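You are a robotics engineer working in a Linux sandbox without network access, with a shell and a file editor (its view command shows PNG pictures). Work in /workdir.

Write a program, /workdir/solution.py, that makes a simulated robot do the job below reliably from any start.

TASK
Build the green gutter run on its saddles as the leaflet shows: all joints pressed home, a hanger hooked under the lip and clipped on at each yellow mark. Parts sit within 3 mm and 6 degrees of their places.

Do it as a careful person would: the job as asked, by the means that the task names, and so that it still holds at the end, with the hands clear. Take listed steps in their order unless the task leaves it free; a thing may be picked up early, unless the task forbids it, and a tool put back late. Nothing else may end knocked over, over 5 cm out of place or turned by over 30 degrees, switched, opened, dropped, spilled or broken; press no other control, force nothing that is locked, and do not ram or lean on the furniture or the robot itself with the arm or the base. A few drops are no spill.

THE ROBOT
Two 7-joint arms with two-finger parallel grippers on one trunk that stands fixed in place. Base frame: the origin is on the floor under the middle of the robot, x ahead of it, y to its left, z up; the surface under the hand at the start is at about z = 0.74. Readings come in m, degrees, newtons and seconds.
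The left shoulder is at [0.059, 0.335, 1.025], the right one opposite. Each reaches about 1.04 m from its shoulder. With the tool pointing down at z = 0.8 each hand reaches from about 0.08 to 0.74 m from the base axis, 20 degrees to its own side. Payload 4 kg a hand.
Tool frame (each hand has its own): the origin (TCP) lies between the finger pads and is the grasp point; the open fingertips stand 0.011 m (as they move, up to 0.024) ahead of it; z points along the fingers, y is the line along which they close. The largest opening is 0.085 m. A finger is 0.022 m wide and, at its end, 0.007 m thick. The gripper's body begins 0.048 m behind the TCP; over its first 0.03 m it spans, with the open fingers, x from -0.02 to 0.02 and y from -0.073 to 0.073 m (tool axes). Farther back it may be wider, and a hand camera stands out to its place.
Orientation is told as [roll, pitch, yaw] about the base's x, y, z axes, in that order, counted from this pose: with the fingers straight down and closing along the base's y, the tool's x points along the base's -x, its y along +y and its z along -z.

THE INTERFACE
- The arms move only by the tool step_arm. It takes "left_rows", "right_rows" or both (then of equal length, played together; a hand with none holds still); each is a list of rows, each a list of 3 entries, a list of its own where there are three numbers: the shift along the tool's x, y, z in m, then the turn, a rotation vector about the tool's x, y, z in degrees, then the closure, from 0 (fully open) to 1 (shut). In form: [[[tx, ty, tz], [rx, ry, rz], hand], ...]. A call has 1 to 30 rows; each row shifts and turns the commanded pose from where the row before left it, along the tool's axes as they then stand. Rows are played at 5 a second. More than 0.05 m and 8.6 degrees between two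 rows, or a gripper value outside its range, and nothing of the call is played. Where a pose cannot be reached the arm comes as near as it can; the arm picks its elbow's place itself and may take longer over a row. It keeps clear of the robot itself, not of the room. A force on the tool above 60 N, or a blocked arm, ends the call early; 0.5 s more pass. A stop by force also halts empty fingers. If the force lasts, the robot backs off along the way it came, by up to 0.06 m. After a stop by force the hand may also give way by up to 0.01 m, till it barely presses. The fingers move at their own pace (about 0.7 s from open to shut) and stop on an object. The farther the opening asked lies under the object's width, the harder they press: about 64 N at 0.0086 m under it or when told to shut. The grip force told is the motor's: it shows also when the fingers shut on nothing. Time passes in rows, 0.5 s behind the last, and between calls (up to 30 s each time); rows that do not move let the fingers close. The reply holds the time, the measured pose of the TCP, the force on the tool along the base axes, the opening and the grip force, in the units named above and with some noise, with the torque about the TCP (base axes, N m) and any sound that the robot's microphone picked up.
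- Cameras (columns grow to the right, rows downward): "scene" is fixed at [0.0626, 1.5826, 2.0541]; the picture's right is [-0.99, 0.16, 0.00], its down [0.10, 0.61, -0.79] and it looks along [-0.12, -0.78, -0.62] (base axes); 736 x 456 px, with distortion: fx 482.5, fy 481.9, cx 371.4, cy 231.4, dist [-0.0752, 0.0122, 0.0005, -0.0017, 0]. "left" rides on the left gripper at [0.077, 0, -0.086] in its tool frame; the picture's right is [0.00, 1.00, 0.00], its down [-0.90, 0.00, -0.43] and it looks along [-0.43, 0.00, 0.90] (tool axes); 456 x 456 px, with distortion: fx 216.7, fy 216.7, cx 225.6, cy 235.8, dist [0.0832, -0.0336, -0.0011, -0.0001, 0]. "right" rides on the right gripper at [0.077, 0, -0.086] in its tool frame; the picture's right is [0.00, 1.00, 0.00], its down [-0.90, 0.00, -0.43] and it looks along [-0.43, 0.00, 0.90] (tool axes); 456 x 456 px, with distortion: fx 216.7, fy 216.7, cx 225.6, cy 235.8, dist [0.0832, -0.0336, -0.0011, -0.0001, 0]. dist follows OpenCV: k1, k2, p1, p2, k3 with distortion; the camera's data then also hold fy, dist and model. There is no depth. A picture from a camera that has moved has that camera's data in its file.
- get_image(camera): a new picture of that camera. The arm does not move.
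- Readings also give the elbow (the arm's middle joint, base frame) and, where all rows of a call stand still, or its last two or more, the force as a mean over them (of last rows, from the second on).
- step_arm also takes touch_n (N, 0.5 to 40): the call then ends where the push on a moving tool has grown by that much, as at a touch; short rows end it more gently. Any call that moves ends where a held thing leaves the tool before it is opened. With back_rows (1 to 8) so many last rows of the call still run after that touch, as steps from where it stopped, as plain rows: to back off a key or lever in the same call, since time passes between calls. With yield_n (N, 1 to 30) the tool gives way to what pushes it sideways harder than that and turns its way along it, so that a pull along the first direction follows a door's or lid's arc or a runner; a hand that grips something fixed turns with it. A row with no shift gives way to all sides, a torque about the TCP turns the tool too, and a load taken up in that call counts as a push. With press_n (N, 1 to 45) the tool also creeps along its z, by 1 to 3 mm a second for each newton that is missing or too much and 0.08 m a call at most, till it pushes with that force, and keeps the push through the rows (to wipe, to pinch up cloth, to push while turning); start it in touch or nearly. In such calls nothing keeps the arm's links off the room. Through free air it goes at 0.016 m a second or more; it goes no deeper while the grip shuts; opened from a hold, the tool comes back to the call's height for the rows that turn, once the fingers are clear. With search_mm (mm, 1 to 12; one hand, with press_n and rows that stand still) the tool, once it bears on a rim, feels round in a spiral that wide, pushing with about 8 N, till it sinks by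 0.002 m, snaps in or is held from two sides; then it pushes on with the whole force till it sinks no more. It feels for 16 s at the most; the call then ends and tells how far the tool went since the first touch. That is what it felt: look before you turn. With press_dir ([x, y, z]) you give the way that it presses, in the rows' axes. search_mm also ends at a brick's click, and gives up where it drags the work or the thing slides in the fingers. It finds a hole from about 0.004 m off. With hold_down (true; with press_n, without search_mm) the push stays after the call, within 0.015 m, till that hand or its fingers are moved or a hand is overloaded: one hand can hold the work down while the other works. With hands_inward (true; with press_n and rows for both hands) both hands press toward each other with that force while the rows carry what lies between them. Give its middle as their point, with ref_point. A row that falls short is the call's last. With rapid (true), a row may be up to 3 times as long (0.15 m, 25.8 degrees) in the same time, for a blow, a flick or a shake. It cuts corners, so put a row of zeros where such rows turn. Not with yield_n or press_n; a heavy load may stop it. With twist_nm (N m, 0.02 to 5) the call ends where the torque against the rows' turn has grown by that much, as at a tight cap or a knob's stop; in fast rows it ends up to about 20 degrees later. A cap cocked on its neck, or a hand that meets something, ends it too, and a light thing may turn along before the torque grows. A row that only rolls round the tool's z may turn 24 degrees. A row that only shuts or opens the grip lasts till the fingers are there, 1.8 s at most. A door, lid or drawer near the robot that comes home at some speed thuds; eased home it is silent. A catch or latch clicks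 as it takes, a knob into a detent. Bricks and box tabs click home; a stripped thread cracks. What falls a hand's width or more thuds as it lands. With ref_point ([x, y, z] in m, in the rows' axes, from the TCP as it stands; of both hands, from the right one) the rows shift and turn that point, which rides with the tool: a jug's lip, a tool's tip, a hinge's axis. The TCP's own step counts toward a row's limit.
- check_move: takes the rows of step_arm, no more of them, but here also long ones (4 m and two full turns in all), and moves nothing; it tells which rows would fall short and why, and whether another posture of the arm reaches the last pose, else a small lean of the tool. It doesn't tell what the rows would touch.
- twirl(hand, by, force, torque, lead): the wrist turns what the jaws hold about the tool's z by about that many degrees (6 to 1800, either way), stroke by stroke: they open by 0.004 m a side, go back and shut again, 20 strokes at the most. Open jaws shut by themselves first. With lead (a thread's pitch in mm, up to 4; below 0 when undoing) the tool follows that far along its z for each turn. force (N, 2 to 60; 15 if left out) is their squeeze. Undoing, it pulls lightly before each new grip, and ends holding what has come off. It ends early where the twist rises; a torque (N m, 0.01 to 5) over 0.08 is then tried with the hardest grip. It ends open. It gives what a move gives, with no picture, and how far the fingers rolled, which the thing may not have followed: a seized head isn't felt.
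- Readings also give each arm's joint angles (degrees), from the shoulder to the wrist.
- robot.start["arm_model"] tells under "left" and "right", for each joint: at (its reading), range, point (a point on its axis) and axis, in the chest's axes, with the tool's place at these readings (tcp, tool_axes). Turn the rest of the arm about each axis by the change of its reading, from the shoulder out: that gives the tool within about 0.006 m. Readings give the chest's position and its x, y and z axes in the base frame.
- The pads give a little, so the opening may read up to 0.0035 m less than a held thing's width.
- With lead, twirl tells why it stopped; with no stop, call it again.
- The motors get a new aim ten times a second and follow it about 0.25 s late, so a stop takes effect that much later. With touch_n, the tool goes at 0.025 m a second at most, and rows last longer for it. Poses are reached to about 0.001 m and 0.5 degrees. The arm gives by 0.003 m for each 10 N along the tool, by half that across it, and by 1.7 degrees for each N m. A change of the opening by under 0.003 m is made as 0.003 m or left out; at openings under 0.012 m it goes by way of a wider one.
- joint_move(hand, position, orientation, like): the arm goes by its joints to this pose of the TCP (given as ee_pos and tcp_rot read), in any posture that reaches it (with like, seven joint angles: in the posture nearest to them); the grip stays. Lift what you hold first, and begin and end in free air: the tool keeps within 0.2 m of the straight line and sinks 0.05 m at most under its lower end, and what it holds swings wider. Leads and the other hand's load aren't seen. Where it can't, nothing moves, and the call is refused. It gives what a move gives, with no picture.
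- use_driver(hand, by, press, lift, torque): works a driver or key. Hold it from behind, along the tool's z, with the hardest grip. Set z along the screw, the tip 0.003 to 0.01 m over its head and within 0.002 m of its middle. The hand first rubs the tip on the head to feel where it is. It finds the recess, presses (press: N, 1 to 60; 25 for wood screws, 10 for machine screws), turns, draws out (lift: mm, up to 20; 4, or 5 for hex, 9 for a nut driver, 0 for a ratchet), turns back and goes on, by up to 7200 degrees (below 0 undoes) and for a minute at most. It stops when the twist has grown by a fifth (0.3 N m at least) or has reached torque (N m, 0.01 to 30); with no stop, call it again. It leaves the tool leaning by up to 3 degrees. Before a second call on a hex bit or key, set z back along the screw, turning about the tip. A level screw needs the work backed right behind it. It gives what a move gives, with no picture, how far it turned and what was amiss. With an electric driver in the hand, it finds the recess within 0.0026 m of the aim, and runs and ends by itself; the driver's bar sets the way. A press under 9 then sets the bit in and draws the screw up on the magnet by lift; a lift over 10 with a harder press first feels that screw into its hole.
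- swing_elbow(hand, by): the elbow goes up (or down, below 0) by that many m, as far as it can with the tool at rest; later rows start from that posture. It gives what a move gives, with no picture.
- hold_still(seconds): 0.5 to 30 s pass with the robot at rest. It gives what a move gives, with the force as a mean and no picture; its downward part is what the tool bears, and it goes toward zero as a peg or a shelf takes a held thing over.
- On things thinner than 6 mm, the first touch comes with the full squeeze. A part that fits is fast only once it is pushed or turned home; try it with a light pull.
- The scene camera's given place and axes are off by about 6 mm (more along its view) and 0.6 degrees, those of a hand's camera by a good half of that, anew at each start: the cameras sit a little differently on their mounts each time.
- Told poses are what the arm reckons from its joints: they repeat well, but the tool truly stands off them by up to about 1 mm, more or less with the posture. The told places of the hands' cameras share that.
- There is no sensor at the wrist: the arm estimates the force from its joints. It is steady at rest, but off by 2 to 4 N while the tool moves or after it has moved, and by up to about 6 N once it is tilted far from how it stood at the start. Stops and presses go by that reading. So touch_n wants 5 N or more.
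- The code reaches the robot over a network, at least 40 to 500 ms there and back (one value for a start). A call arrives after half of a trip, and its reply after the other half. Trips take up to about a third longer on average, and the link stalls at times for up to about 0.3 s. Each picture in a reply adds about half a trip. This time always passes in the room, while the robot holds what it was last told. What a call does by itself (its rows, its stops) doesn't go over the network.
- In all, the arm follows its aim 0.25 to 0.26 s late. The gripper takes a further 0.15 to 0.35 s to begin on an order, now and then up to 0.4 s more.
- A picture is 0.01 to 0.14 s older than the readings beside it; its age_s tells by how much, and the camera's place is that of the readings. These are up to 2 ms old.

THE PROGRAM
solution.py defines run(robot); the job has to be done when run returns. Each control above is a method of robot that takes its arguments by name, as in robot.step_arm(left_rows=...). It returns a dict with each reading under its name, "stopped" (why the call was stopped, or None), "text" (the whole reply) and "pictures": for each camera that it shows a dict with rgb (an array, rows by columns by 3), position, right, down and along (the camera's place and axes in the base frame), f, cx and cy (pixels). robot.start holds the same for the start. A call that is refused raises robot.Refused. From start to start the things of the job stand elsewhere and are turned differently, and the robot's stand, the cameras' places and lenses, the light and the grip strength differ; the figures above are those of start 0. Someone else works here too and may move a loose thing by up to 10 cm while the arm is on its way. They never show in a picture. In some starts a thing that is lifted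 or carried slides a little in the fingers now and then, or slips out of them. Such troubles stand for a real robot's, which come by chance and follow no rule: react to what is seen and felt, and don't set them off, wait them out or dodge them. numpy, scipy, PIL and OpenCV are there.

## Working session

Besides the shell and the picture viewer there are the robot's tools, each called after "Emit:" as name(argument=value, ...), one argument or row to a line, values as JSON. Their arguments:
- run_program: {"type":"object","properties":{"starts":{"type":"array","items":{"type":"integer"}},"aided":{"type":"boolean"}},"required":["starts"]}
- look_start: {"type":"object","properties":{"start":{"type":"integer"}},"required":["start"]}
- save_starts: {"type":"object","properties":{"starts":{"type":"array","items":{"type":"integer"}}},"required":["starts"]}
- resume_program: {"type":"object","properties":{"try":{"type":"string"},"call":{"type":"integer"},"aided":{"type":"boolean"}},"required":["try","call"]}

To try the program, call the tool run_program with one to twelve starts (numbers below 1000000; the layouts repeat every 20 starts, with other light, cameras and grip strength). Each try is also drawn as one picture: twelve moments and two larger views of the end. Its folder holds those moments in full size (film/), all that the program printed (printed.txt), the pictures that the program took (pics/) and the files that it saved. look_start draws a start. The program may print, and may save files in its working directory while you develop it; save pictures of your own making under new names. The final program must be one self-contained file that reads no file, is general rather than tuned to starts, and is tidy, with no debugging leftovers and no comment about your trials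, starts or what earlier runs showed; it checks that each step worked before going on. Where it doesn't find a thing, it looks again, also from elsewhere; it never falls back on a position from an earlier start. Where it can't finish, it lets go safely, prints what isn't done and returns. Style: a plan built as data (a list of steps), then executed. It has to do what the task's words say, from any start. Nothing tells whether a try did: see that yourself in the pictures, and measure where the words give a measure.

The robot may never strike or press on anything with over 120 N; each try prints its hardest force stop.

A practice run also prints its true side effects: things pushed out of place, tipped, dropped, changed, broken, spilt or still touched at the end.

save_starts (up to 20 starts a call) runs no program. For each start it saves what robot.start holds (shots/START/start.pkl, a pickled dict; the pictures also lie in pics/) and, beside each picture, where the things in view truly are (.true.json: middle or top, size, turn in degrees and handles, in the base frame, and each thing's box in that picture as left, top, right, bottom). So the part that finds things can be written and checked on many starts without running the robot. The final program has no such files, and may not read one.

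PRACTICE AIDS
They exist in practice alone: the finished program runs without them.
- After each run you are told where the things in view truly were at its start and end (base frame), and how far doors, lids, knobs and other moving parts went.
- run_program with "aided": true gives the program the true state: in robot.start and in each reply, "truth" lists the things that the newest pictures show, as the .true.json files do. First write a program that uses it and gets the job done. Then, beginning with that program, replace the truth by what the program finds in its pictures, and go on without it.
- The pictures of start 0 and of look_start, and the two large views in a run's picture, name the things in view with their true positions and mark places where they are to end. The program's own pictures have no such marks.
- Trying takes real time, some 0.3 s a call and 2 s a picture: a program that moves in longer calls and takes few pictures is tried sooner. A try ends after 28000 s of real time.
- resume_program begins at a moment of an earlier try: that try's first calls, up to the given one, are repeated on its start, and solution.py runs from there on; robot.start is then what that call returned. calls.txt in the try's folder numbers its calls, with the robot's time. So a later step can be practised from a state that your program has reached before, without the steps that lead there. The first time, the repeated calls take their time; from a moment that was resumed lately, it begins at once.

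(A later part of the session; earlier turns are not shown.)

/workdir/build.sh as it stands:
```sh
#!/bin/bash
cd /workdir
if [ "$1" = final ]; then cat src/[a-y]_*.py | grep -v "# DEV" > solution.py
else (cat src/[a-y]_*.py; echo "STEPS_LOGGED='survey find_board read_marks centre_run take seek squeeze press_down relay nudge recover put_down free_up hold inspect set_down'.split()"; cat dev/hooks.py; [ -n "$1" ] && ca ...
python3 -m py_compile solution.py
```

```bash
cd /workdir && cat src/d_fit.py && cat src/b_shapes.py
```

```text
# ---------------------------------------------------------------- fitting shapes to pictures

# Usual tone of each stuff next to the board's wood (light, warm, green), and its spread.
TONE = np.array([(-0.1, 0, 0), (-0.75, -0.5, 0.21), (-0.48, -0.5, -0.08), (0.25, -0.46, -0.06), (-0.1, -0.33, -0.05),
                 (0.2, -0.42, -0.06), (-1.1, -0.42, -0.06), (0, -0.15, 0.08), (-1.15, -0.46, -0.07),
                 (-0.15, -0.43, -0.06)])
SPREAD = np.array([(0.3, 0.06, 0.015), (0.4, 0.2, 0.05), (0.25, 0.07, 0.015), (0.3, 0.07, 0.015), (0.3, 0.1, 0.02),
                   (0.35, 0.06, 0.015), (0.35, 0.1, 0.03), (0.3, 0.1, 0.03), (0.25, 0.08, 0.02), (1.0, 0.1, 0.03)])


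class Thing:
    def __init__(self, name, shape, T=None):
        self.name, self.shape, self.T = name, shape, T

    @property
    def middle(self):
        return apply(self.T, self.shape.middle)


def cast(eye, rays, things):
    """The stuff that each ray meets first, at which multiple of its length, and the number of that thing."""
    rays = rays.astype(np.float32)
    stuff, depth, owner = np.full(len(rays), ELSE), np.full(len(rays), np.inf, np.float32), np.full(len(rays), -1)
    for number, thing in enumerate(things):
        shape, back = thing.shape, inv(thing.T)
        corners, local = shape.faces - apply(back, eye), (rays @ back[:3, :3].T).astype(np.float32)
        low, high = (f(corners, axis=(0, 1)) / (local + 1e-9) for f in (np.min, np.max))
        near = np.flatnonzero(np.maximum(low, high).min(axis=1) >= np.minimum(low, high).max(axis=1).clip(0) - 1e-3)
        if not len(near):
            continue
        height = np.einsum("ij,ij->i", corners[:, 0], shape.normals)
        walls = unit(np.cross(corners, np.roll(corners, -1, axis=1))) * np.sign(height)[:, None, None]
        inside = np.ones((len(near), len(corners)), bool)
        for side in range(4):
            inside &= local[near] @ walls[:, side].T.astype(np.float32) >= -1e-4
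        ray, face = np.nonzero(inside & (np.abs(height) > 1e-3))
        ray = near[ray]
        far = height[face] / np.einsum("ij,ij->i", local[ray], shape.normals[face])
        far[shape.stuff[face, 0] == WOOD] *= 1.015  # what lies flat on wood is seen in front of it
        order = np.argsort(-far)
        order = order[(far[order] > 0.05) & (far[order] < depth[ray[order]])]
        ray, face = ray[order], face[order]
        depth[ray], owner[ray], stuff[ray] = far[order], number, shape.stuff[face, (height[face] > 0).astype(int)]
    return stuff, depth, owner


class Outline:
    """The points of a thing's edges that a view should show, with the stuff on either side of each."""

    def __init__(self, view, thing, others):
        self.view = view
        scene, eye = [thing, *others, *view.near], view.T[:3, 3]
        points, tangents = apply(thing.T, thing.shape.edge), thing.shape.tangent @ thing.T[:3, :3].T
        uv = view.pixels(points)
        along = view.pixels(points + 0.5 * tangents) - uv
        kept = np.flatnonzero(view.shows(uv, 5) & (np.linalg.norm(along, axis=1) > 0.08))
        rays = points[kept] - eye
        aside = unit(np.cross(rays, tangents[kept])) * np.linalg.norm(rays, axis=1)[:, None] / view.lens[0, 0]
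        hits = cast(eye, np.r_[rays - 0.1 * aside, rays + 0.1 * aside], scene)
        stuff, depth, owner = (np.reshape(a, (2, -1)) for a in hits)
        a, b = stuff
        sharp = np.linalg.norm((TONE[b] - TONE[a]) / np.hypot(SPREAD[a], SPREAD[b]), axis=1) > 1.3
        good = sharp & (depth.min(axis=0) > 0.99) & (owner == 0).any(axis=0)
        kept, rays, aside, stuff = kept[good], rays[good], aside[good], stuff[:, good]
        wide = cast(eye, np.r_[rays - 2 * aside, rays + 2 * aside], scene)[0].reshape(2, -1)
        good = (wide == stuff).all(axis=0)
        self.index = kept = kept[good]
        self.points, self.stuff = points[kept], stuff[:, good]
        normals = unit(along[kept]) @ np.array([[0, 1], [-1, 0]])
        toward = view.pixels(points[kept] + aside[good]) - uv[kept]
        self.normals = normals * np.sign(np.sum(normals * toward, axis=1))[:, None]

    def match(self, move, reach):
        """Looks across each edge for the step between its two stuffs: where it is, and how clear (0 to 1)."""
        uv = self.view.pixels(apply(move, self.points))
        steps = np.arange(-2 * reach - 4, 2 * reach + 5) / 2
        a, b = self.stuff
        gap = TONE[b] - TONE[a]
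        axis = gap / (SPREAD[a] ** 2 + SPREAD[b] ** 2)
        axis /= np.sum(axis * gap, axis=1)[:, None]
        tones = sample(self.view.tones, uv[:, None] + steps[:, None] * self.normals[:, None])
        level = np.einsum("nsk,nk->ns", tones - TONE[a][:, None], axis).clip(-0.3, 1.3)
        rise = (level[:, 8:] + level[:, 6:-2] - level[:, 2:-6] - level[:, :-8]) / 2
        best = np.argmax(rise * (1 - 0.3 * (steps[4:-4] / reach) ** 2), axis=1)
        clear = rise[np.arange(len(best)), best].clip(0, 1)
        uv = uv + steps[4 + best, None] * self.normals
        colours = sample(self.view.rgb, uv[:, None] + np.linspace(-2, 2, 9)[:, None] * self.normals[:, None])
        change = colours[:, -1] - colours[:, 0]
        share = np.einsum("nsk,nk->ns", colours - colours[:, :1], change) / (np.sum(change ** 2, axis=1)[:, None] + 1)
        finer = 2 - (share.clip(0, 1).sum(axis=1) - 0.5) / 2
        return uv + finer.clip(-1, 1)[:, None] * self.normals, clear


class Rings:
    """The points of a cage's wire rings that a view should show. They serve in place of its outline."""

    def __init__(self, view, thing, others):
        self.view, eye, a = view, view.T[:3, 3], np.linspace(0, 2 * np.pi, 48, endpoint=False)
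        points, ahead = (apply(thing.T, [(r * np.cos(b), r * np.sin(b), z) for r, z in RINGS[:2] for b in a + by])
                         for by in (0, 0.01))

        def seen(places):
            return view.shows(view.pixels(places), 5) & (cast(eye, places - eye, [*others, *view.near])[1] > 0.99)

        kept, inside = seen(points), apply(thing.T, thing.shape.cloud[::3] * (0.8, 0.8, 0.9) + (0, 0, 4))
        self.points = points[kept]
        self.normals = unit(view.pixels(ahead) - view.pixels(points))[kept] @ np.array([[0, 1], [-1, 0]])
        mesh = sample(view.mesh, view.pixels(inside))[seen(inside)]  # rings count only on a mesh
        self.trust = np.clip(np.percentile(mesh, 30) / 0.012 - 0.8, 0, 1) if len(mesh) else 0.0

    def match(self, move, reach):
        """Looks across each ring for a thin light line: where it is, and how clear (0 to 1)."""
        uv, steps = self.view.pixels(apply(move, self.points)), np.arange(-4 * reach - 10, 4 * reach + 11) / 4
        across = uv[:, None] + steps[:, None] * self.normals[:, None]
        along = self.normals[:, None, ::-1] * (1, -1)
        level = sum(sample(self.view.blue, across + by * along) for by in (-1.5, 0, 1.5)) / 3
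        sides = level[:, 20:], level[:, :-20]
        ridge = level[:, 10:-10] - 0.7 * np.maximum(*sides) - 0.3 * np.minimum(*sides)
        best = np.argmax(ridge * (1 - 0.3 * (steps[10:-10] / reach) ** 2), axis=1)
        clear = (ridge[np.arange(len(best)), best] / 0.12).clip(0, 1)
        return uv + steps[10 + best, None] * self.normals, self.trust * clear


def fit(things, views, others, slack, frame=None, reaches=(6, 3, 2), doubt=0):
    """Moves things, as one, until their edges agree with the views; returns the share of edges that then do.

    slack tells how far they may be from where they were thought to be: along and about the frame's axes.
    doubt is a number of edge points that count as disagreeing, so that a few good ones prove nothing."""
    frame = pose(things[0].middle) if frame is None else frame
    slack, x = np.r_[slack[:3], np.radians(slack[3:])], np.zeros(6)
    scene = [*things, *(other for other in others if other not in things)]
    kind = Rings if things[0].shape.is_cage else Outline
    for reach in reaches:
        outlines = [kind(view, thing, [other for other in scene if other is not thing])
                    for view in views for thing in things]
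        outlines, undo = [o for o in outlines if len(o.points)], inv(frame @ screw(x))
        if not outlines:
            return 0.0
        for _ in range(2):
            found = [o.match(frame @ screw(x) @ undo, reach) for o in outlines]
            clear = np.concatenate([c for _, c in found])

            def gaps(six):
                move = frame @ screw(six) @ undo
                return np.concatenate([np.sum((o.view.pixels(apply(move, o.points)) - uv) * o.normals, axis=1)
                                       for o, (uv, _) in zip(outlines, found)])

            gap = gaps(x)
            slope = np.column_stack([(gaps(x + 1e-4 * e) - gap) / 1e-4 for e in np.eye(6)])
            step = np.zeros(6)
            for spread in np.geomspace(reach, reach / 3, 5):
                weight = 0.3 * (clear - 0.2).clip(0) / (1 + ((gap + slope @ step) / spread) ** 2) ** 2
                step = -np.linalg.solve(slope.T * weight @ slope + np.diag(slack ** -2),
                                        slope.T @ (weight * gap) + x / slack ** 2)
            x, gap = x + step, gap + slope @ step
        for thing in things:
            thing.T = frame @ screw(x) @ undo @ thing.T
    fit.n = len(gap)  # DEV
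    across, agree = unit(slope[:, :3]), (clear > 0.4) & (np.abs(gap) < 1.2)
    shares = eigh(across.T * agree @ across + 0.5 * np.eye(3), across.T @ across + (2 + doubt) * np.eye(3),
                  eigvals_only=True)
    return float(shares[:2].mean() ** (0.65 if kind is Rings else 1))  # much of a ring is always lost in the mesh


def best_fit(things, starts, views, others, slack, enough=0.7, **how):
    """Fits from several starting poses and keeps the best."""
    tried = []
    for start in starts:
        for thing, T in zip(things, start):
            thing.T = T
        tried.append((fit(things, views, others, slack, **how), [thing.T for thing in things]))
        if tried[-1][0] > enough:
            break
    best_fit.all = [round(a, 2) for a, _ in tried]  # DEV
    agree, poses = max(tried, key=lambda entry: entry[0])
    for thing, T in zip(things, poses):
        thing.T = T
    return agree


def yellow_marks(gutter, views, others):
    """Where along a gutter the marks on the inside of its back wall are."""
    ys = np.arange(gutter.shape.cloud[:, 1].min() + 5, gutter.shape.cloud[:, 1].max() - 5, 0.5)
    wall = apply(gutter.T, [[(GUTTER[2][0], y, z) for z in (20, 30, 40, 50)] for y in ys])
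    total, count = np.zeros((2, len(ys)))
    for view in views:
        eye, uv = view.T[:3, 3], view.pixels(wall)
        stuff, depth, _ = cast(eye, wall.reshape(-1, 3) - eye, [gutter, *others, *view.near])
        weight = view.shows(uv, 3) & ((stuff == GREY) & (depth > 0.99)).reshape(uv.shape[:2])
        weight = weight * ((unit(wall - eye) @ gutter.T[:3, 0]) > 0.15)
        total += np.sum(weight * sample(view.tones, uv)[..., 1], axis=1)
        count += weight.sum(axis=1)
    warm = total / count.clip(1)
    warm = np.where(count > 1, warm - np.median(warm[count > 1] if count.max() > 1 else 0), 0)
    runs, number = label(warm > 0.12)
    return [float(np.average(ys[runs == k], weights=warm[runs == k] - 0.12)) for k in range(1, number + 1)
            if 5 < np.sum(runs == k) < 24 and warm[runs == k].max() > 0.22]


def edge_field(view):
    """The strength and direction of the edge at each pixel, whichever of its sides is the lighter."""
    image = cv2.GaussianBlur(view.raw_tones * np.float32((1, 1, 2)), (0, 0), 0.8)
    slope = cv2.Sobel(image, -1, 1, 0) / 16 + 1j * cv2.Sobel(image, -1, 0, 1) / 8
    doubled = np.sum(slope ** 2, axis=-1)
    doubled = doubled / (np.abs(doubled) ** 0.75 + 0.03 ** 1.5)
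    return np.float32(np.dstack([doubled.real, doubled.imag]))


class Likeness:
    """How a part looked in the hand when it was gripped. Later pictures show how it has moved in the fingers."""

    def __init__(self, view, part):
        eye, (rows, columns) = view.T[:3, 3], view.rgb.shape[:2]
        rays = 100 * view.rays(np.stack(np.meshgrid(np.arange(columns), np.arange(rows)), -1))
        _, depth, owner = (a.reshape(rows, columns) for a in cast(eye, rays, [part, *view.near]))
        depth = cv2.erode(np.where(owner == 0, depth, 9), np.ones((7, 7)))
        clear = (depth < 9) & (cv2.dilate(np.uint8(owner > 0), np.ones((13, 13))) == 0)
        edges = edge_field(view)[clear]
        kept = np.argsort(-np.linalg.norm(edges, axis=1))[:2500]
        self.points = apply(inv(part.T), eye + rays[clear.ravel()][kept] * depth[clear][kept, None])
        self.edges = edges[kept]

    def follow(self, view, part, tool):
        """Moves the part between the pads to where it matches the view; returns how well it then does."""
        field, points = edge_field(view), apply(inv(tool) @ part.T, self.points)
        fall = unit(-tool[2, [0, 2]])

        def move(x):
            slide = x[0] * fall + x[1] * vec(fall[1], -fall[0])
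            return at(slide[0], 0, slide[1]) @ turn("y", x[2])

        def match(x):
            edges = sample(field, view.pixels(apply(tool @ move(x), points)))
            return np.sum(edges * self.edges) / np.linalg.norm(edges) / np.linalg.norm(self.edges)

        def refined(start):
            return minimize(lambda x: 0.02 * np.hypot(*(x - start)[1:]) - match(x), start, method="Nelder-Mead",
                            options={"initial_simplex": start + 0.7 * np.tri(4, 3, -1), "xatol": 0.05}).x

        slides = (vec(slide, 0, 0) for slide in np.arange(-2, 22, 0.5))
        best = refined(max(slides, key=lambda x: match(x) - 0.006 * x[0]))
        if match(best) < 0.68:  # it may have turned as well
            starts = (vec(-3, -12, -24) + vec(1.5, 1.5, 4) * index for index in np.ndindex(19, 17, 13))
            rivals = map(refined, sorted(starts, key=match)[-8:])
            best = max([best, *rivals], key=lambda x: match(x) + 0.1 * (x is best))
        part.T = tool @ move(best) @ inv(tool) @ part.T
        Likeness.info = best, 0  # DEV
        return match(best)

# ---------------------------------------------------------------- shapes

WOOD, GREEN, GREY, METAL, WIRE, WHITE, BLACK, YELLOW, HAND, ELSE = range(10)


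def skin(rows, front, back=None):
    """The flat four-sided faces between rows of points, with the stuff seen from either side."""
    r = np.asarray(rows, float)
    faces = np.stack([r[:-1, :-1], r[:-1, 1:], r[1:, 1:], r[1:, :-1]], axis=2).reshape(-1, 4, 3)
    return faces, np.tile([front, front if back is None else back], (len(faces), 1))


def section(outline, y):
    return [(x, y, z) for x, z in outline]


def sheet(outline, y0, y1, front, back=None):
    return skin([section(outline, y0), section(outline, y1)], front, back)


def block(outline, y0, y1, stuff):
    """A solid with this outline in x and z."""
    ring = [*outline, outline[0]]
    hub = [np.mean(outline, axis=0)] * len(ring)
    return skin([section(hub, y0), section(ring, y0), section(ring, y1), section(hub, y1)], stuff)


def box(x0, x1, y0, y1, z0, z1, stuff):
    return block([(x0, z0), (x1, z0), (x1, z1), (x0, z1)], y0, y1, stuff)


def lathe(outline, stuff, sides=24):
    """A round thing with this outline in radius and z."""
    a = np.linspace(0, 2 * np.pi, sides + 1)
    return skin([np.c_[r * np.cos(a), r * np.sin(a), np.full(sides + 1, z)] for r, z in outline], stuff)


def moved(T, piece):
    return apply(T, piece[0]), piece[1]


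class Shape:
    """Faces, with points along their edges (for pictures) and all over them (for clearances)."""

    def __init__(self, *pieces, spacing=4.0, is_round=False):
        self.is_round, self.is_cage = is_round, pieces[0][1][0, 0] == WIRE
        self.faces, self.stuff = (np.concatenate(column) for column in zip(*pieces))
        self.normals = unit(np.cross(self.faces[:, 2] - self.faces[:, 0], self.faces[:, 3] - self.faces[:, 1]))
        edges, cloud, owner = {}, [], []
        for k, face in enumerate(self.faces):
            for side in range(4):
                ends = np.round(face[[side, (side + 1) % 4]], 2) + 0.0
                edges.setdefault(frozenset(map(tuple, ends)), []).append((k, side))
            sides = np.linalg.norm(face - np.roll(face, -1, axis=0), axis=1)
            u, v = (g.reshape(-1, 1) for g in np.meshgrid(
                *(np.linspace(0, 1, int(max(sides[i], sides[i + 2]) / spacing) + 2) for i in (0, 1))))
            cloud.append((face[0] * (1 - u) + face[1] * u) * (1 - v) + (face[3] * (1 - u) + face[2] * u) * v)
            owner += [k] * len(u)
        cloud = np.concatenate(cloud)
        _, kept = np.unique(np.round(cloud / (0.6 * spacing)), axis=0, return_index=True)
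        self.cloud, self.cloud_face = cloud[kept], np.array(owner)[kept]
        marks = []
        for ends, users in edges.items():
            (k, side), (other, _) = users[0], users[-1]
            flush = len(users) > 1 and abs(self.normals[k] @ self.normals[other]) > 0.9999
            if len(ends) == 2 and not (flush and set(self.stuff[k]) == set(self.stuff[other])):
                n = int(np.ceil(np.linalg.norm(np.subtract(*ends)) / spacing))
                marks += [(k, side, (i + 0.5) / n) for i in range(n)]
        k, side, share = np.array(marks).T
        a, b = (self.faces[k.astype(int), (side.astype(int) + i) % 4] for i in (0, 1))
        self.edge, self.tangent = a + share[:, None] * (b - a), unit(b - a)
        self.middle = (self.cloud.min(axis=0) + self.cloud.max(axis=0)) / 2

    def gap(self, A, B):
        """How far the shape's farthest point moves from one pose to the other. A round shape's spin doesn't count."""
        points = self.cloud[::7] * (0, 0, 1) if self.is_round else self.cloud[::7]
        return np.linalg.norm(apply(A, points) - apply(B, points), axis=1).max()


GUTTER = [(64.5, 89.5), (62.5, 83), (62.5, 0.5), (-19, 0), (-20, 12), (-30.5, 16.5), (-35.5, 23.5), (-40.5, 35),
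          (-45.5, 51), (-49.5, 60), (-55, 65.5), (-61.5, 68.5), (-63, 80.5), (-54, 87), (-53, 80.5)]
SLEEVE = [(66, 89.5), (66, -3.5), (-23, -3.5), (-23, 10), (-35, 15), (-52, 60), (-65.5, 65.5), (-65, 87.5)]
FLARE = [(67.2, 90), (67.2, -4.2), (-24.3, -4.2), (-24.3, 9), (-36, 14.7), (-54, 59), (-67, 65), (-67, 89.8)]
STRAP = [(-57.2, 22.1), (-62.3, 15.4), (-58.3, 5.4), (0.9, -0.6), (13.4, 27.9), (24.8, 26.3), (39, 21.7), (45.7, 1.9),
         (52.9, 1.3), (58.1, 4.3), (58.9, 29.6), (62.7, 29.9), (61.7, 19), (63.7, 15.2)]
TUBE = [(21, 0), (22.8, 0), (23.9, 31), (29.3, 31), (29.3, 33), (22.5, 33), (21, 0)]
CAGE = [(0, 0), (18.1, 0.5), (20.1, 18), (26.5, 22.6), (27.3, 55.7), (7.3, 75.5), (0, 75.5)]
RINGS = [(26.3, 56), (20, 19.5), (26.8, 39), (18, 0.5)]  # the cage's, by radius and height, the plainest first
LONG, SHORT, JOINER = 160.2, 95.0, 30.1  # half their lengths
HOLE, HOLE_RADIUS = (21.7, 20.0), 24.5
BOARD_X, BOARD_Y, BOARD_TOP = (-249.5, 108.5), (-549.7, 349.3), -36.0  # in the long gutter's frame


def gutter_shape(half, hole=None):
    pieces = [sheet(GUTTER[:3], -half, half, GREEN, GREY), sheet(GUTTER[3:], -half, half, GREEN, GREY)]
    if hole is None:
        return Shape(*pieces, sheet(GUTTER[2:4], -half, half, GREEN, GREY))
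    (back, _), (front, _) = GUTTER[2:4]
    a = np.linspace(0, np.pi, 17)
    xs, ys = hole[0] + HOLE_RADIUS * np.cos(a), HOLE_RADIUS * np.sin(a)
    line = [(x, 0) for x in (back, *xs, front)]
    rims = [[(x, hole[1] + sign * y, 0) for (x, _), y in zip(line, (0, *ys, 0))] for sign in (-1, 1)]
    return Shape(*pieces, skin([section(line, -half), rims[0]], GREEN, GREY),
                 skin([rims[1], section(line, half)], GREEN, GREY))


def joiner_shape():
    rows = [section(FLARE, -JOINER), section(SLEEVE, -25.3), section(SLEEVE, 25.3), section(FLARE, JOINER)]
    return Shape(skin(rows, GREEN))


def cap_shape(inward):
    """Its plate lies at y = 0."""
    ring = [*SLEEVE, SLEEVE[0]]
    return Shape(skin([section([(0, 70)] * len(ring), 0), section(ring, 0)], GREEN),
                 skin([section(SLEEVE, 0), section(SLEEVE, 9.7 * inward), section(FLARE, 14 * inward)], GREEN))


def hanger_shape():
    bolt = lathe([(0, -2.75), (3.4, -2.75), (3.4, 2.75), (1.9, 2.75), (1.9, 85), (0, 85)], BLACK, 8)
    return Shape(sheet(STRAP, -11.2, 11.2, METAL), moved(at(-28.7, 0, 35.7) @ turn("y", 107.4), bolt), spacing=3)


def outlet_shape():
    return Shape(lathe(TUBE, WHITE), is_round=True)


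def strainer_shape():
    return Shape(lathe(CAGE, WIRE), is_round=True)


def cage_wires():
    """Both ends of short pieces of the strainer's wires, and which of them belong to its rings."""
    radii, heights = np.transpose(CAGE[1:-1])

    def point(angle, radius, z):
        return radius * np.cos(angle), radius * np.sin(angle), z

    rings = [[point(a + step / r, r, z) for step in (0, 1)] for r, z in RINGS for a in np.arange(32) * np.pi / 16]
    bars = [[point(a + z, np.interp(z + step, heights, radii), z + step) for step in (0, 1)]
            for z in range(4, 72, 6) for a in np.arange(12) * np.pi / 6]
    return np.swapaxes(rings + bars, 0, 1), np.arange(len(rings + bars)) < len(rings)


def board_shape():
    """The board with its saddles and the caps' slots, in the frame of a long gutter that lies in its place."""
    pieces = [box(*BOARD_X, *BOARD_Y, BOARD_TOP - 12, BOARD_TOP, WOOD)]
    for y in (105, -105, -253, -317):
        pieces += [box(-33, 77, y - 15, y + 15, BOARD_TOP, 0, WOOD), box(-33, -23.5, y - 15, y + 15, 0, 9, WOOD),
                   box(67.5, 77, y - 15, y + 15, 0, 9, WOOD)]
    for y in (280.5, 255.5, -452.5, -477.5):
        pieces.append(box(-27, 73, y - 4, y + 4, BOARD_TOP, -20, WOOD))
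    return Shape(*pieces)


def fingertip(width):
    """How far the fingertips stand ahead of the TCP."""
    return np.sqrt(57 ** 2 - (width / 2 - 5.1) ** 2) - 32.3


@cache
def hand_shape(width):
    """The gripper at this opening, in its tool frame. Outlines are given in y and the distance behind the TCP."""
    y, h = width / 2, -fingertip(width)
    elbow = vec(56, 56) + vec(17, 19) * width / 85
    links = [([(y, h), (y + 7, h), (y + 12, h + 38), (y, h + 38)], 11),
             ([(y + 1, h + 38), (y + 13, h + 37), (y + 31, h + 48), elbow, elbow + (-4, 12), (30, 92),
               (y + 4, h + 50)], 14),
             ([(y + 2, h + 44), (y + 12, h + 42), (y + 15, h + 50), (19, 80), (7, 78)], 19.5)]
    pieces = [moved(turn("z", side) @ turn("x", 180), block(outline, -half, half, HAND))
              for outline, half in links for side in (90, -90)]
    return Shape(*pieces, box(-12, 12, -22, 22, -60, -48, HAND), box(-20, 20, -33, 33, -80, -56, HAND),
                 box(-30, 30, -37, 37, -100, -78, HAND), lathe([(0, -98), (39, -98), (45, -160), (48, -310)], HAND, 12),
                 box(-55, -30, -16, 16, -120, -82, HAND), box(35, 100, -22, 22, -120, -92, HAND), spacing=5)
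```

```bash
cd /workdir && cat dev/lg.sh dev/mkres.sh dev/sum.sh; cat dev/hooks.py | head -150; dev/lg.sh 104_start612 270 420 170 | cut -c1-190 | head -170
```

```text
#!/bin/bash
# lg.sh RUN_start from to : compact log by call number
f=$(ls -d /workdir/runs/$1*|head -1)/log.txt
awk -v a=$2 -v b=$3 '/^#/{n=substr($1,2)+0} n>=a&&n<=b' $f | grep -v " look " | sed -E 's/\[ +/[/g; s/ +/ /g; s/ \]/]/g; s/long gutter/run/' | cut -c1-${4:-200}
#!/bin/bash
# mkres.sh RUN_startS STATE [nsteps] [extra.py] : build a solution that resumes at that state
cat > /tmp/res.py <<E
def run(robot):
    pics=robot.start.setdefault('pictures',{})
    for k in ('left','right'):
        if k not in pics: pics[k]=pickle.load(open('/workdir/shots/0/start.pkl','rb'))['pictures'][k]
    job=Job(robot); _load(job,'/workdir/runs/$1/s$(printf %03d $2).pkl'); D.n=$2
    steps=plan()
    steps[0].finished=True
    if len(job.marks)==3: steps[3].finished=True
    todo=[s for s in steps if not s.done(job)][:${3:-20}]
    if 'prepare' in globals(): todo=prepare(job,todo) or todo
    execute(job,todo)
E
[ -n "$4" ] && cat $4 >> /tmp/res.py
cd /workdir; ./build.sh /tmp/res.py
#!/bin/bash
# sum.sh RUN : the steps, troubles and searches of a run
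for d in /workdir/runs/$1*; do echo "## $(basename $d)"; awk '/^#/{n=$1} /^(FORCED|!!!|--- (seek|relay|recover|put_down|free_up)|===)|^ +best/{print n, $0}' $d/log.txt | sed -E 's/\[ +/[/g; s/ +/ /g; s/ real [0-9]+//; s/n[0-9]+ \[[^]]*\]//' | grep -v "best.* cap" | cut -c1-${2:-130}; done


# ================= DEV HOOKS
import pickle,time,os,traceback
np.set_printoptions(suppress=True,precision=1,linewidth=200)
_log=open('log.txt','w',buffering=1)
J=open('joints.txt','w',buffering=1)
def log(*a): print(*a,file=_log)
class D: n=0; job=None; truth=None; pic=0; G=np.zeros(3); t0=time.time(); depth=0
_NAMES={'long gutter':'long','short gutter':'short','left cap':'left-hand','right cap':'right-hand'}
def _truth(t):
    if not D.truth or t.name=='board': return ''
    c=[u for u in D.truth if _NAMES.get(t.name,t.name) in u['name']]
    if not c: return ''
    p=apply(t.T,t.shape.cloud); m=t.middle; u=min(c,key=lambda u:np.linalg.norm(np.array(u['centre'])*1000-m))
    return f"err{m-np.array(u['centre'])*1000} y{u.get('yaw')} t{u.get('tilt')}"
def _pose(t): return f"{t.name} {t.middle-D.G} {Rot.from_matrix(t.T[:3,:3]).as_euler('xyz',degrees=True)}"
_call=Rig.call
def call(self,control,**k):
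    r=_call(self,control,**k); D.n+=1; l=self.now
    s=' '.join(x for x in l['text'].split('\n') if x.startswith('heard') or 'reach' in x)
    out=f"#{D.n} [{l['clock']:.0f}]"
    for a in self.arms:
        if f'{a.side}_rows' in k or k.get('hand')==a.side:
            st=stance(a.T); out+=f" {a.side[0].upper()}{st[:3]-D.G}{st[3:]} F{a.force.round().astype(int)} w{a.width:.1f} d{apart(a.T,a.aim)[0]:.1f}"
            J.write(f"{D.n} {a.side} {a.read('joint angles')} {a.read('elbow')*1000} {a.read('wrist_force')}\n")
    log(out,(r or '')[:90],s[:70]); return r
Rig.call=call
def look(self,arm):
    r=self.robot.get_image(camera=arm.side); D.n+=1; D.truth=r.get('truth'); pic=r['pictures'][arm.side]
    v=View(pic,arm.camera,[a.hand for a in self.arms]); v.n=D.n; j=D.job
    pickle.dump(dict(pic={k:(cv2.imencode('.png',x)[1] if k=='rgb' else x) for k,x in pic.items()},side=arm.side,truth=D.truth,hands=[(a.T,a.width) for a in self.arms],error=arm.camera.error,wood=arm.camera.wood,
        things=[(t.name,t.T) for t in j.things],load=[j.things.index(a.load) if a.load in j.things else None for a in self.arms],run=[j.things.index(t) for t in j.run if t in j.things]),open(f'v{D.n:03d}.pkl','wb'))
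    log(f"#{D.n} look {arm.side}"); return v
Rig.look=look
def _wrapfit(f,name):
    def g(things,*a,**k):
        D.depth+=1; before=things[0].T
        try: r=f(things,*a,**k)
        finally: D.depth-=1
        if not D.depth:
            t=things[0]; mv='' if before is None else f"moved{t.middle-apply(before,t.shape.middle)}"
            log(f"     {name} {r:.2f} n{getattr(fit0,'n',0) or getattr(globals()['fit'],'n',0)} {getattr(globals()['best_fit'],'all','') if name=='best' else ''} {_pose(t)} {mv} {_truth(t)}")
        return r
    return g
fit0=fit; fit=_wrapfit(fit,'fit'); best_fit=_wrapfit(best_fit,'best')
_init=Bench.__init__
def init(self,robot): D.job=self; _init(self,robot)
Bench.__init__=init
def _wrapstep(cls,name):
    f=getattr(cls,name)
    def g(self,*a,**k):
        log(f"--- {name} {[getattr(x,'name',getattr(x,'side',x)) for x in a if not isinstance(x,(list,tuple,np.ndarray))]} real {time.time()-D.t0:.0f}")
        try: r=f(self,*a,**k)
        except Exception as e:
            log('!!!',name,type(e).__name__,e if isinstance(e,Trouble) else traceback.format_exc()); raise
        if name=='find_board': D.G=np.r_[np.round(self.long.T[:2,3]/10)*10,788]
        if name in('survey','read_marks'): log('marks',np.array(self.marks),'level',self.level,[a.camera.error for a in self.rig.arms])
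        return r
    setattr(cls,name,g)
for _n in dir(Job):
    if _n.startswith('put_') or _n in STEPS_LOGGED: _wrapstep(Job,_n)

_follow=Likeness.follow
def follow(self,view,part,tool):
    r=_follow(self,view,part,tool); log(f"     follow {r:.2f} {Likeness.info[0]} {_pose(part)} {_truth(part)}"); return r
Likeness.follow=follow

# state for resumed runs
def _save(job,name):
    pickle.dump(dict(G=D.G,things=[t.T for t in (job.board,job.long,*job.parts)],seats=[p.seat for p in job.parts],run=[job.parts.index(p) for p in job.run[1:]],home=job.home,marks=job.marks,
        cams=[(a.camera.error,a.camera.wood) for a in job.rig.arms],closure=[a.closure for a in job.rig.arms],aims=[a.aim for a in job.rig.arms]),open(name,'wb'))
def _load(job,name):
    d=pickle.load(open(name,'rb')); D.G=d['G']
    for t,T in zip((job.board,job.long,*job.parts),d['things']): t.T=T
    for p,s in zip(job.parts,d['seats']): p.seat=s
    job.run+=[job.parts[i] for i in d['run']]; job.home=d['home']; job.marks=d['marks']
    for a,c,cl,aim in zip(job.rig.arms,d['cams'],d['closure'],d['aims']): a.camera.error,a.camera.wood=c; a.closure=cl; a.aim=aim
_carry=Step.carry_out
def carry_out(self,job):
    if job.home is not None: _save(job,f's{D.n:03d}.pkl')
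    log(f'=== {self.what} (state {D.n})'); return _carry(self,job)
Step.carry_out=carry_out
_can=Arm.can_pass
def can_pass(self,*way):
    r=_can(self,*way); D.n+=1; log(f'#{D.n} can_pass',self.side,r,stance(way[1])-np.r_[D.G,0,0,0],stance(way[-1])-np.r_[D.G,0,0,0]); return r
Arm.can_pass=can_pass
#270 [465] L[22.2 19.1 27.3][-0.1 -0.4 180.2] F[1 0 3] w45.1 d1.0 stopped in row 3 (left hand): the held thing left the tool; the commanded pose is now the 
#271 [467] L[21.5 19.5 127.9][-0.2 -0.6 180.2] F[-1 1 -2] w45.1 d0.6 
--- inspect [] real 732
#272 [472] L[-114.1 148.9 167.2][-0.1 -24.8 179.8] F[-1 0 0] w45.1 d0.6 R[-114.7 -200.1 165.9][-0. -25. 180.] F[0 -2 2] w0.0 d1.2 
#275 [475] L[-31.8 59.8 199.6][0.2 0. 180.] F[-1 0 -1] w45.1 d0.7 R[-32.2 -340.5 200.4][0. -0.1 180.1] F[-1 -2 0] w0.0 d0.6 
 fit 0.86 n913 board [-69. -100.7 -20.7] [0. 0. -0.1] moved[0.3 0. 0.] 
 fit 0.87 n870 run [2.6 -0.9 43.6] [0. 0. 0.1] moved[0.5 -0.5 0.] err[0.6 -1.9 -1.4] y-90.0 t0
=== set the strainer into the outlet (state 277)
--- put_strainer ['strainer'] real 744
--- take [] real 744
#278 [478] L[-31.7 59.7 199.8][0.2 -0.1 180.] F[-1 0 -1] w85.2 d0.2 
#279 [482] L[37.8 347.7 54.3][-8.4 -5.5 123.8] F[0 0 0] w85.2 d1.2 
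 fit 0.72 n96 strainer [41. 341.8 0.6] [0. 0. -56.2] moved[-1.9 0.5 0.] err[0. -0.2 -0.4] y-5.0 t0
#281 [484] L[37.7 347.5 54.2][-8.4 -5.4 123.8] F[0 0 0] w72.5 d0.2 
#282 [485] L[36.7 348.1 52.2][-8.4 -5.4 123.8] F[1 0 -1] w72.5 d0.4 
#283 [487] L[41.1 341.5 11.1][-8.1 -5.7 124.1] F[-1 1 1] w72.5 d0.4 
#284 [490] L[41.1 341.5 11.4][-8.1 -5.7 124.1] F[-1 1 1] w58.8 d0.6 stopped in row 1 (left hand): the held thing left the tool; the commanded pose is now the 
#285 [491] L[41. 341.7 10.][-8.2 -5.6 123.6] F[0 0 0] w62.9 d0.8 
#286 [492] L[40.9 341.8 10.6][-8.2 -5.4 123.7] F[-1 1 -1] w72.0 d0.3 
!!! take Trouble the fingers missed the strainer
!!! put_strainer Trouble the fingers missed the strainer
--- recover [] real 761
#287 [494] L[34.5 351.6 79.4][-8.1 -5.5 123.6] F[-1 0 -3] w72.0 d0.3 
#288 [495] L[34.2 352.6 138.][-8.1 -5.5 123.6] F[-1 1 -2] w72.0 d1.1 R[-32.4 -340.4 200.6][0. -0.2 180.1] F[-1 -1 -1] w0.0 d0.3 
#289 [496] L[34.2 352.7 137.9][-8.1 -5.5 123.6] F[-1 1 -2] w84.7 d0.1 
#290 [498] R[-32.4 -340.4 200.6][0. -0.2 180.1] F[-1 -1 -1] w85.2 d0.0 
--- centre_run [6] real 766
--- inspect [] real 766
#291 [501] L[-113.1 148.9 167.9][0. -25.1 180.5] F[-1 2 1] w84.7 d1.2 R[-114.3 -200.7 166.8][0.2 -24.9 180.1] F[0 0 0] w85.2 d0.4 
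#294 [504] L[-32.1 59. 199.9][-0.1 0.1 179.5] F[-1 0 -2] w84.7 d0.5 R[-32.4 -340.7 200.][-0.2 0. 179.8] F[0 -2 -1] w85.2 d0.2 
 fit 0.84 n978 board [-69. -100.7 -20.7] [0. 0. -0.1] moved[-0. -0. 0.] 
 fit 0.88 n872 run [2.5 -0.8 43.6] [0. 0. 0.1] moved[0.5 0.2 0.] err[0.5 -1.8 -1.4] y-90.0 t0
=== set the strainer into the outlet (state 296)
--- put_strainer ['strainer'] real 775
--- seek ['strainer'] real 775
#297 [510] L[39.9 347.5 176.3][-10. 0.1 270.2] F[-2 1 -1] w84.7 d1.3 
#299 [514] L[-77.3 341.7 140.][0.1 -25.1 179.9] F[0 1 -1] w84.7 d0.6 
#301 [517] L[8.8 341.4 173.7][0.1 -0.1 180.1] F[-1 1 0] w84.7 d0.5 
#303 [521] L[41.6 337.2 176.3][10. -0. 89.8] F[0 0 0] w84.7 d0.8 
 fit 0.63 n364 run [3. -1.4 43.6] [0. 0. 0.1] moved[0.5 -0.6 0.] err[1. -2.4 -1.4] y-90.0 t0
 best 0.78 n384 [0.78] strainer [41.5 340.8 0.6] [-0.1 0. -136.1] err[0.5 -1.2 -0.4] y-6.0 t0
 best 0.78 n384 [0.78] strainer [41.5 340.9 1.4] [0.1 0.3 -66.7] moved[-0. 0.1 0.9] err[0.5 -1.1 0.4] y-6.0 t0
--- take [] real 809
#305 [544] L[40. 332.2 54.4][9.7 -1.8 252.6] F[-1 1 -2] w84.7 d1.7 
 fit 0.72 n96 strainer [41.4 340.3 1.4] [1.1 -0. 72.6] moved[-0.1 -0.4 -0.] err[0.4 -1.7 0.4] y-6.0 t0
#307 [545] L[39.7 332.3 54.8][9.7 -1.8 252.6] F[0 2 -2] w72.0 d0.5 
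#308 [546] L[40. 333.5 53.7][9.7 -1.8 252.6] F[-1 1 -1] w72.0 d0.9 
#309 [547] L[40.2 332.7 52.9][10.2 -1.9 252.6] F[-2 -1 0] w72.0 d0.3 
#310 [550] L[42.1 340.2 11.2][10.2 -1.9 252.6] F[-2 2 -1] w72.0 d0.7 
#311 [551] L[42.3 340.2 12.][10.2 -2.3 252.7] F[0 1 0] w54.5 d0.8 
#313 [554] L[40.6 322.2 12.7][10.3 -2.1 252.6] F[-4 2 0] w54.0 d1.6 
#314 [557] L[-155.9 320.9 19.3][10.1 -2.2 252.7] F[0 0 0] w54.0 d0.6 
#315 [561] L[-102. 18.6 18.5][-0.1 -10.1 179.9] F[0 0 0] w54.0 d1.0 
#316 [564] L[23.2 19.5 146.3][0.2 -10.5 179.9] F[-2 0 -1] w54.0 d1.3 
 follow 0.44 [-1.5 -3. 16.] strainer [22.9 19.5 137.5] [0.2 -16.1 -0.1] err[-3.1 -1.5 -2.5] y-74.0 t22
 fit 0.13 n277 run [3.3 -0.9 43.6] [0. 0. -0.] moved[0.3 0.5 0.] err[1.3 -1.9 -1.4] y-90.0 t0
#318 [569] L[24. 18.4 102.7][0.3 -10.6 180.4] F[-2 2 1] w54.0 d1.1 
#319 [570] L[24.1 18.5 101.8][-0.3 -10.5 180.] F[-2 0 0] w54.0 d0.2 
 follow 0.47 [0.6 -12. 12.] strainer [14.1 18.5 90.8] [-0.3 -12.1 0.] err[-12.9 -0.5 -4.2] y-74.0 t22
 fit 0.13 n226 run [2.7 -0.9 43.6] [0. 0. 0.] moved[-0.2 0.5 0.] err[0.7 -1.9 -1.4] y-90.0 t0
#321 [574] L[36.5 18.7 99.2][-0. 1.9 180.1] F[0 -1 -2] w54.0 d0.8 
#322 [575] L[36.3 19. 100.][-0.1 1.5 180.1] F[-1 0 -1] w54.0 d0.5 
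 follow 0.46 [0.8 0. -0.] strainer [24.2 19. 90.5] [-0.1 -0.1 0.1] err[-12.8 -1. -2.5] y-75.0 t9
 fit 0.22 n99 run [3.6 -0.6 43.6] [0. 0. -0.1] moved[0.6 0.8 0.] err[0.6 -1.6 -1.4] y-90.0 t0
#324 [578] L[36. 17.8 100.8][-0.1 1.4 180.] F[-2 2 -2] w54.0 d0.9 
#325 [579] L[35.4 19.1 100.9][-0. 1.9 180.1] F[-1 0 -1] w54.0 d0.8 
 follow 0.47 [1.8 0. -0.] strainer [23.3 19.1 89.7] [-0. 0.3 0.1] err[-12.7 -0.9 -3.3] y-75.0 t9
 fit 0.28 n120 run [3.9 -0.5 43.6] [0. 0. -0.1] moved[0.9 0.9 0.] err[0.9 -1.5 -1.4] y-90.0 t0
#327 [583] L[36.8 18.5 60.][-0.1 1.5 180.] F[2 -1 2] w54.0 d0.9 
#328 [584] L[35.9 18.5 59.7][0.5 1.4 180.] F[2 0 1] w54.0 d0.7 
 follow 0.49 [-0.1 -0. 0.] strainer [23.9 18.6 48.5] [0.5 -0.2 -0.] err[-13.1 -0.4 -3.5] y-75.0 t9
 fit 0.29 n58 run [2.8 0.1 43.6] [0. 0. -0.1] moved[-0.2 1.5 0.] err[-0.2 -0.9 -1.4] y-90.0 t0
#330 [588] L[35.9 18.6 60.7][-0. 1.6 180.] F[2 0 0] w54.0 d0.4 
#331 [590] L[35.9 19.3 32.7][-0. 1.6 180.] F[0 0 0] w53.3 d0.8 
#332 [591] L[35.7 19.2 32.4][-0. 1.6 180.] F[0 0 -1] w53.3 d0.4 
#333 [592] L[35.7 19.2 32.4][-0. 1.6 180.] F[1 0 -1] w67.9 d0.4 
#334 [594] L[37.8 19.1 102.8][-0. 1.9 180.] F[-1 0 -1] w67.9 d0.5 
 fit 0.42 n62 strainer [22.7 18.8 26.5] [-0.5 3.3 -0.] moved[-0.9 -0.4 5.3] err[10.7 -0.2 -3.5] y-80.0 t58
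!!! put_strainer Trouble the strainer is not seen in the outlet
--- recover [] real 912
#336 [595] L[37. 20.6 136.8][-0.2 1.6 180.1] F[0 1 -2] w67.9 d2.0 R[-32.3 -340.6 200.4][-0.3 -0.1 179.7] F[-1 -1 -1] w85.2 d0.4 
#337 [596] L[37. 20.6 136.8][-0.2 1.6 180.1] F[0 1 -2] w85.2 d0.0 
--- centre_run [6] real 914
--- inspect [] real 914
#338 [598] L[37. 20.4 136.7][-0.2 1.6 180.1] F[0 -1 -2] w85.2 d200.7 R[-48.9 -312.8 200.3][-0.3 -4.9 180.1] F[0 -1 0] w85.2 d134.0 left hand out of reach, approached as f
#341 [599] L[35.5 21.3 147.3][-0.3 1.3 180.1] F[-1 0 1] w85.2 d93.6 R[-32.4 -341.1 200.2][0.3 -0. 179.7] F[-1 -2 -2] w85.2 d0.6 left hand out of reach, approached as far 
 fit 0.78 n1174 board [-69.1 -100.8 -20.7] [0. 0. -0.] moved[-0.1 -0.1 0.] 
 fit 0.66 n1076 run [3.4 -1.5 43.6] [0. 0. -0.] moved[1.5 -0.1 0.] err[0.4 -1.5 -1.4] y-90.0 t0
=== set the strainer into the outlet (state 343)
--- put_strainer ['strainer'] real 922
--- seek ['strainer'] real 922
#344 [602] L[34.3 21.6 156.6][-0.4 1. 180.1] F[-1 -1 -1] w85.2 d43.8 left hand out of reach, approached as far as the arm can: row 1 (row 1
#345 [604] L[32.5 22. 165.6][-0.5 0.8 180.1] F[-1 -2 0] w85.2 d107.2 left hand out of reach, approached as far as the arm can: row 1 (row 1
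#346 [606] L[-120.6 170.6 312.3][-0.2 15. 180.] F[-2 0 0] w85.2 d218.5 
#347 [610] L[4.7 74.7 311.2][-17.4 2. 258.4] F[-3 -2 -1] w85.2 d141.0 left hand out of reach, approached as far as the arm can: row 14 (row 
!!! seek Trouble the left hand does not reach its place
!!! put_strainer Trouble the left hand does not reach its place
--- recover [] real 930
#348 [610] L[4.6 74.7 311.6][-17.4 2. 258.3] F[-3 -2 -1] w85.2 d0.4 R[-32.6 -340.8 200.3][0.3 -0.1 179.7] F[0 -2 0] w85.2 d0.4 
--- centre_run [6] real 931
--- inspect [] real 931
#349 [616] L[-114.2 149.1 166.8][-0.1 -25. 180.2] F[-1 -1 0] w85.2 d0.5 R[-113.9 -200.4 167.3][-0.1 -24.9 180.1] F[-1 -1 0] w85.2 d0.5 
#352 [619] L[-32. 59.2 199.5][0.1 0. 180.1] F[-1 0 -1] w85.2 d0.5 R[-31.9 -341.7 199.2][0.1 -0.1 180.] F[0 -1 0] w85.2 d1.3 
 fit 0.84 n979 board [-69. -100.6 -20.7] [0. 0. -0.1] moved[0.1 0.2 0.] 
 fit 0.89 n926 run [3.9 -1.4 43.6] [0. 0. -0.2] moved[1.8 0.1 0.] err[0.9 -1.4 -1.4] y-90.0 t0
=== set the strainer into the outlet (state 354)
--- put_strainer ['strainer'] real 942
--- seek ['strainer'] real 942
#355 [624] L[23. 60.6 171.9][-19.9 0.1 269.7] F[-2 0 0] w85.2 d0.5 
#357 [629] L[-96.2 18.8 140.][0.1 -25.1 180.2] F[-3 0 0] w85.2 d0.9 
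#359 [631] L[-9.2 18.1 173.8][0. 0.1 179.9] F[-2 1 2] w85.2 d0.7 
#361 [636] L[-13.1 14. 173.8][10.1 -10. 90.] F[-2 0 0] w85.2 d1.4 
 fit 0.65 n1019 run [3.2 -0.8 43.6] [0. 0. -0.3] moved[-0.6 0.6 0.] err[0.2 -0.8 -1.4] y-90.0 t0
 best 0.47 n321 [0.47] strainer [23.5 18.2 0.6] [0. 0. 3.8] err[11.5 -0.8 -29.4] y-80.0 t58
 best 0.61 n271 [0.61, 0.41, 0.33, 0.5, 0.61, 0.57, 0.56, 0.51, 0.55, 0.61, 0.56] strainer [25.4 15.5 -15.6] [-1. -6.9 -67.8] moved[1.9 -2.7 -16.2] err[13.4 -3.5 -45.6] y
--- take [] real 975
--- free_up ['strainer'] real 976
--- relay ['strainer'] real 976
--- nudge ['strainer'] real 982
!!! free_up Trouble there is no way to take the strainer
!!! take Trouble there is no way to take the strainer
!!! put_strainer Trouble there is no way to take the strainer
--- recover [] real 982
#363 [663] L[-13.1 14.1 173.8][10.1 -10. 90.] F[-1 0 0] w85.2 d0.1 R[-32.1 -341.1 199.6][-0. -0.2 180.] F[1 -2 0] w85.2 d0.7 
--- centre_run [6] real 1000
--- inspect [] real 1000
#364 [667] L[-113.7 149.4 166.5][0.1 -25.1 179.9] F[0 -2 2] w85.2 d0.5 R[-114.8 -200.3 167.6][-0. -25. 180.2] F[-1 -1 2] w85.2 d1.1 
#367 [670] L[-31.9 59.5 200.3][-0. -0.2 180.] F[-2 -2 0] w85.2 d0.4 R[-32.1 -341. 199.5][0.1 0.2 179.9] F[-1 -1 -1] w85.2 d0.7 
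 fit 0.87 n980 board [-69. -100.8 -20.7] [0. 0. -0.] moved[0. -0.2 0.] 
 fit 0.90 n924 run [3.8 -1.3 43.6] [0. 0. -0.1] moved[1.7 -0.5 0.] err[0.8 -1.3 -1.4] y-90.0 t0
=== set the strainer into the outlet (state 369)
--- put_strainer ['strainer'] real 1010
--- take [] real 1010
--- free_up ['strainer'] real 1010
--- relay ['strainer'] real 1010
--- nudge ['strainer'] real 1016
!!! free_up Trouble there is no way to take the strainer
!!! take Trouble there is no way to take the strainer
!!! put_strainer Trouble there is no way to take the strainer
#370 [678] L[-32.1 59.6 200.3][-0. -0.2 180.] F[-2 -1 0] w85.2 d0.2 R[-32.2 -340.9 199.4][0.1 0.1 179.9] F[-1 -1 -1] w85.2 d0.2 
```

```bash
cd /workdir && cat dev/lowcarry.py | head -30; cat dev/vm.py; python3 dev/vm.py 104_start612 317 320 329 335 356 358 360 362 >/dev/null 2>&1; ls runs/104_start612/v3*.pkl | head -40 | xargs -n1 basename | tr '\n' ' '
```

```text
import os,sys,glob,re,pickle
os.chdir('/tmp'); exec(open('/workdir/solution.py').read())
class R:
    Refused=Exception
    start=pickle.load(open('/workdir/shots/0/start.pkl','rb'))
def setT(arm,T):
    n=arm.rig.now; n[arm.side+'_ee_pos']=T[:3,3]/1000
    n[arm.side+'_tcp_rot']=Rot.from_matrix((T@inv(down(0)))[:3,:3]).as_euler('xyz',degrees=True); arm.aim=T
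path=[]
def go(self,ways,**k):
    for arm,way in ways.items():
        for T in way:
            setT(arm,T)
            if arm.load: arm.load.T=T@arm.held; path.append((inv(D.job.long.T)@arm.load.T)[:3,3]-(0,0,BOARD_TOP))
Rig.go=go
Arm.twisted=False
what=sys.argv[1]; seen=set()
for f in sorted(glob.glob('/workdir/runs/*/log.txt'))[::-1]:
    m=re.search(r'=== %s.*\(state (\d+)\)'%what,open(f).read())
    if not m: continue
    s=f[:-7]+'s%03d.pkl'%int(m[1])
    if not os.path.exists(s): continue
    job=Job(R); job.rig.now=dict(R.start); _load(job,s); part=job.named('strainer' if 'strainer' in what else 'outlet')
    if part.T is None: continue
    p=(inv(job.long.T)@part.T)[:3,3]; key=tuple((p[:2]/12).round())
    if key in seen: continue
    seen.add(key)
    t=time.time(); c=job.choose([part],job.rig.arms,[part.seat]); t=time.time()-t
    if c is None: print(f[14:-8],p,'none'); continue
    _,arm,grip=c; setT(arm,part.T@grip.tool); setT(arm.other,at(430,-500*arm.sign,1100)@down(180))
import sys,pickle,cv2,numpy as np
d=sys.argv[1]; ims=[]
for n in sys.argv[2:]:
    im=cv2.imdecode(pickle.load(open(f'/workdir/runs/{d}/v{int(n):03d}.pkl','rb'))['pic']['rgb'],1)[:,:,::-1]
    im=cv2.rotate(np.ascontiguousarray(im),cv2.ROTATE_180); cv2.putText(im,n,(4,16),0,0.55,(0,255,255),1); ims.append(im)
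while len(ims)%3: ims.append(ims[0]*0)
cv2.imwrite('/tmp/m.png',np.vstack([np.hstack(ims[i:i+3]) for i in range(0,len(ims),3)]))
v300.pkl v302.pkl v304.pkl v306.pkl v312.pkl v317.pkl v320.pkl v323.pkl v326.pkl v329.pkl v335.pkl v339.pkl v340.pkl v342.pkl v343.pkl v350.pkl v351.pkl v353.pkl v354.pkl v356.pkl v358.pkl v360.pkl v362.pkl v365.pkl v366.pkl v368.pkl v369.pkl 
```

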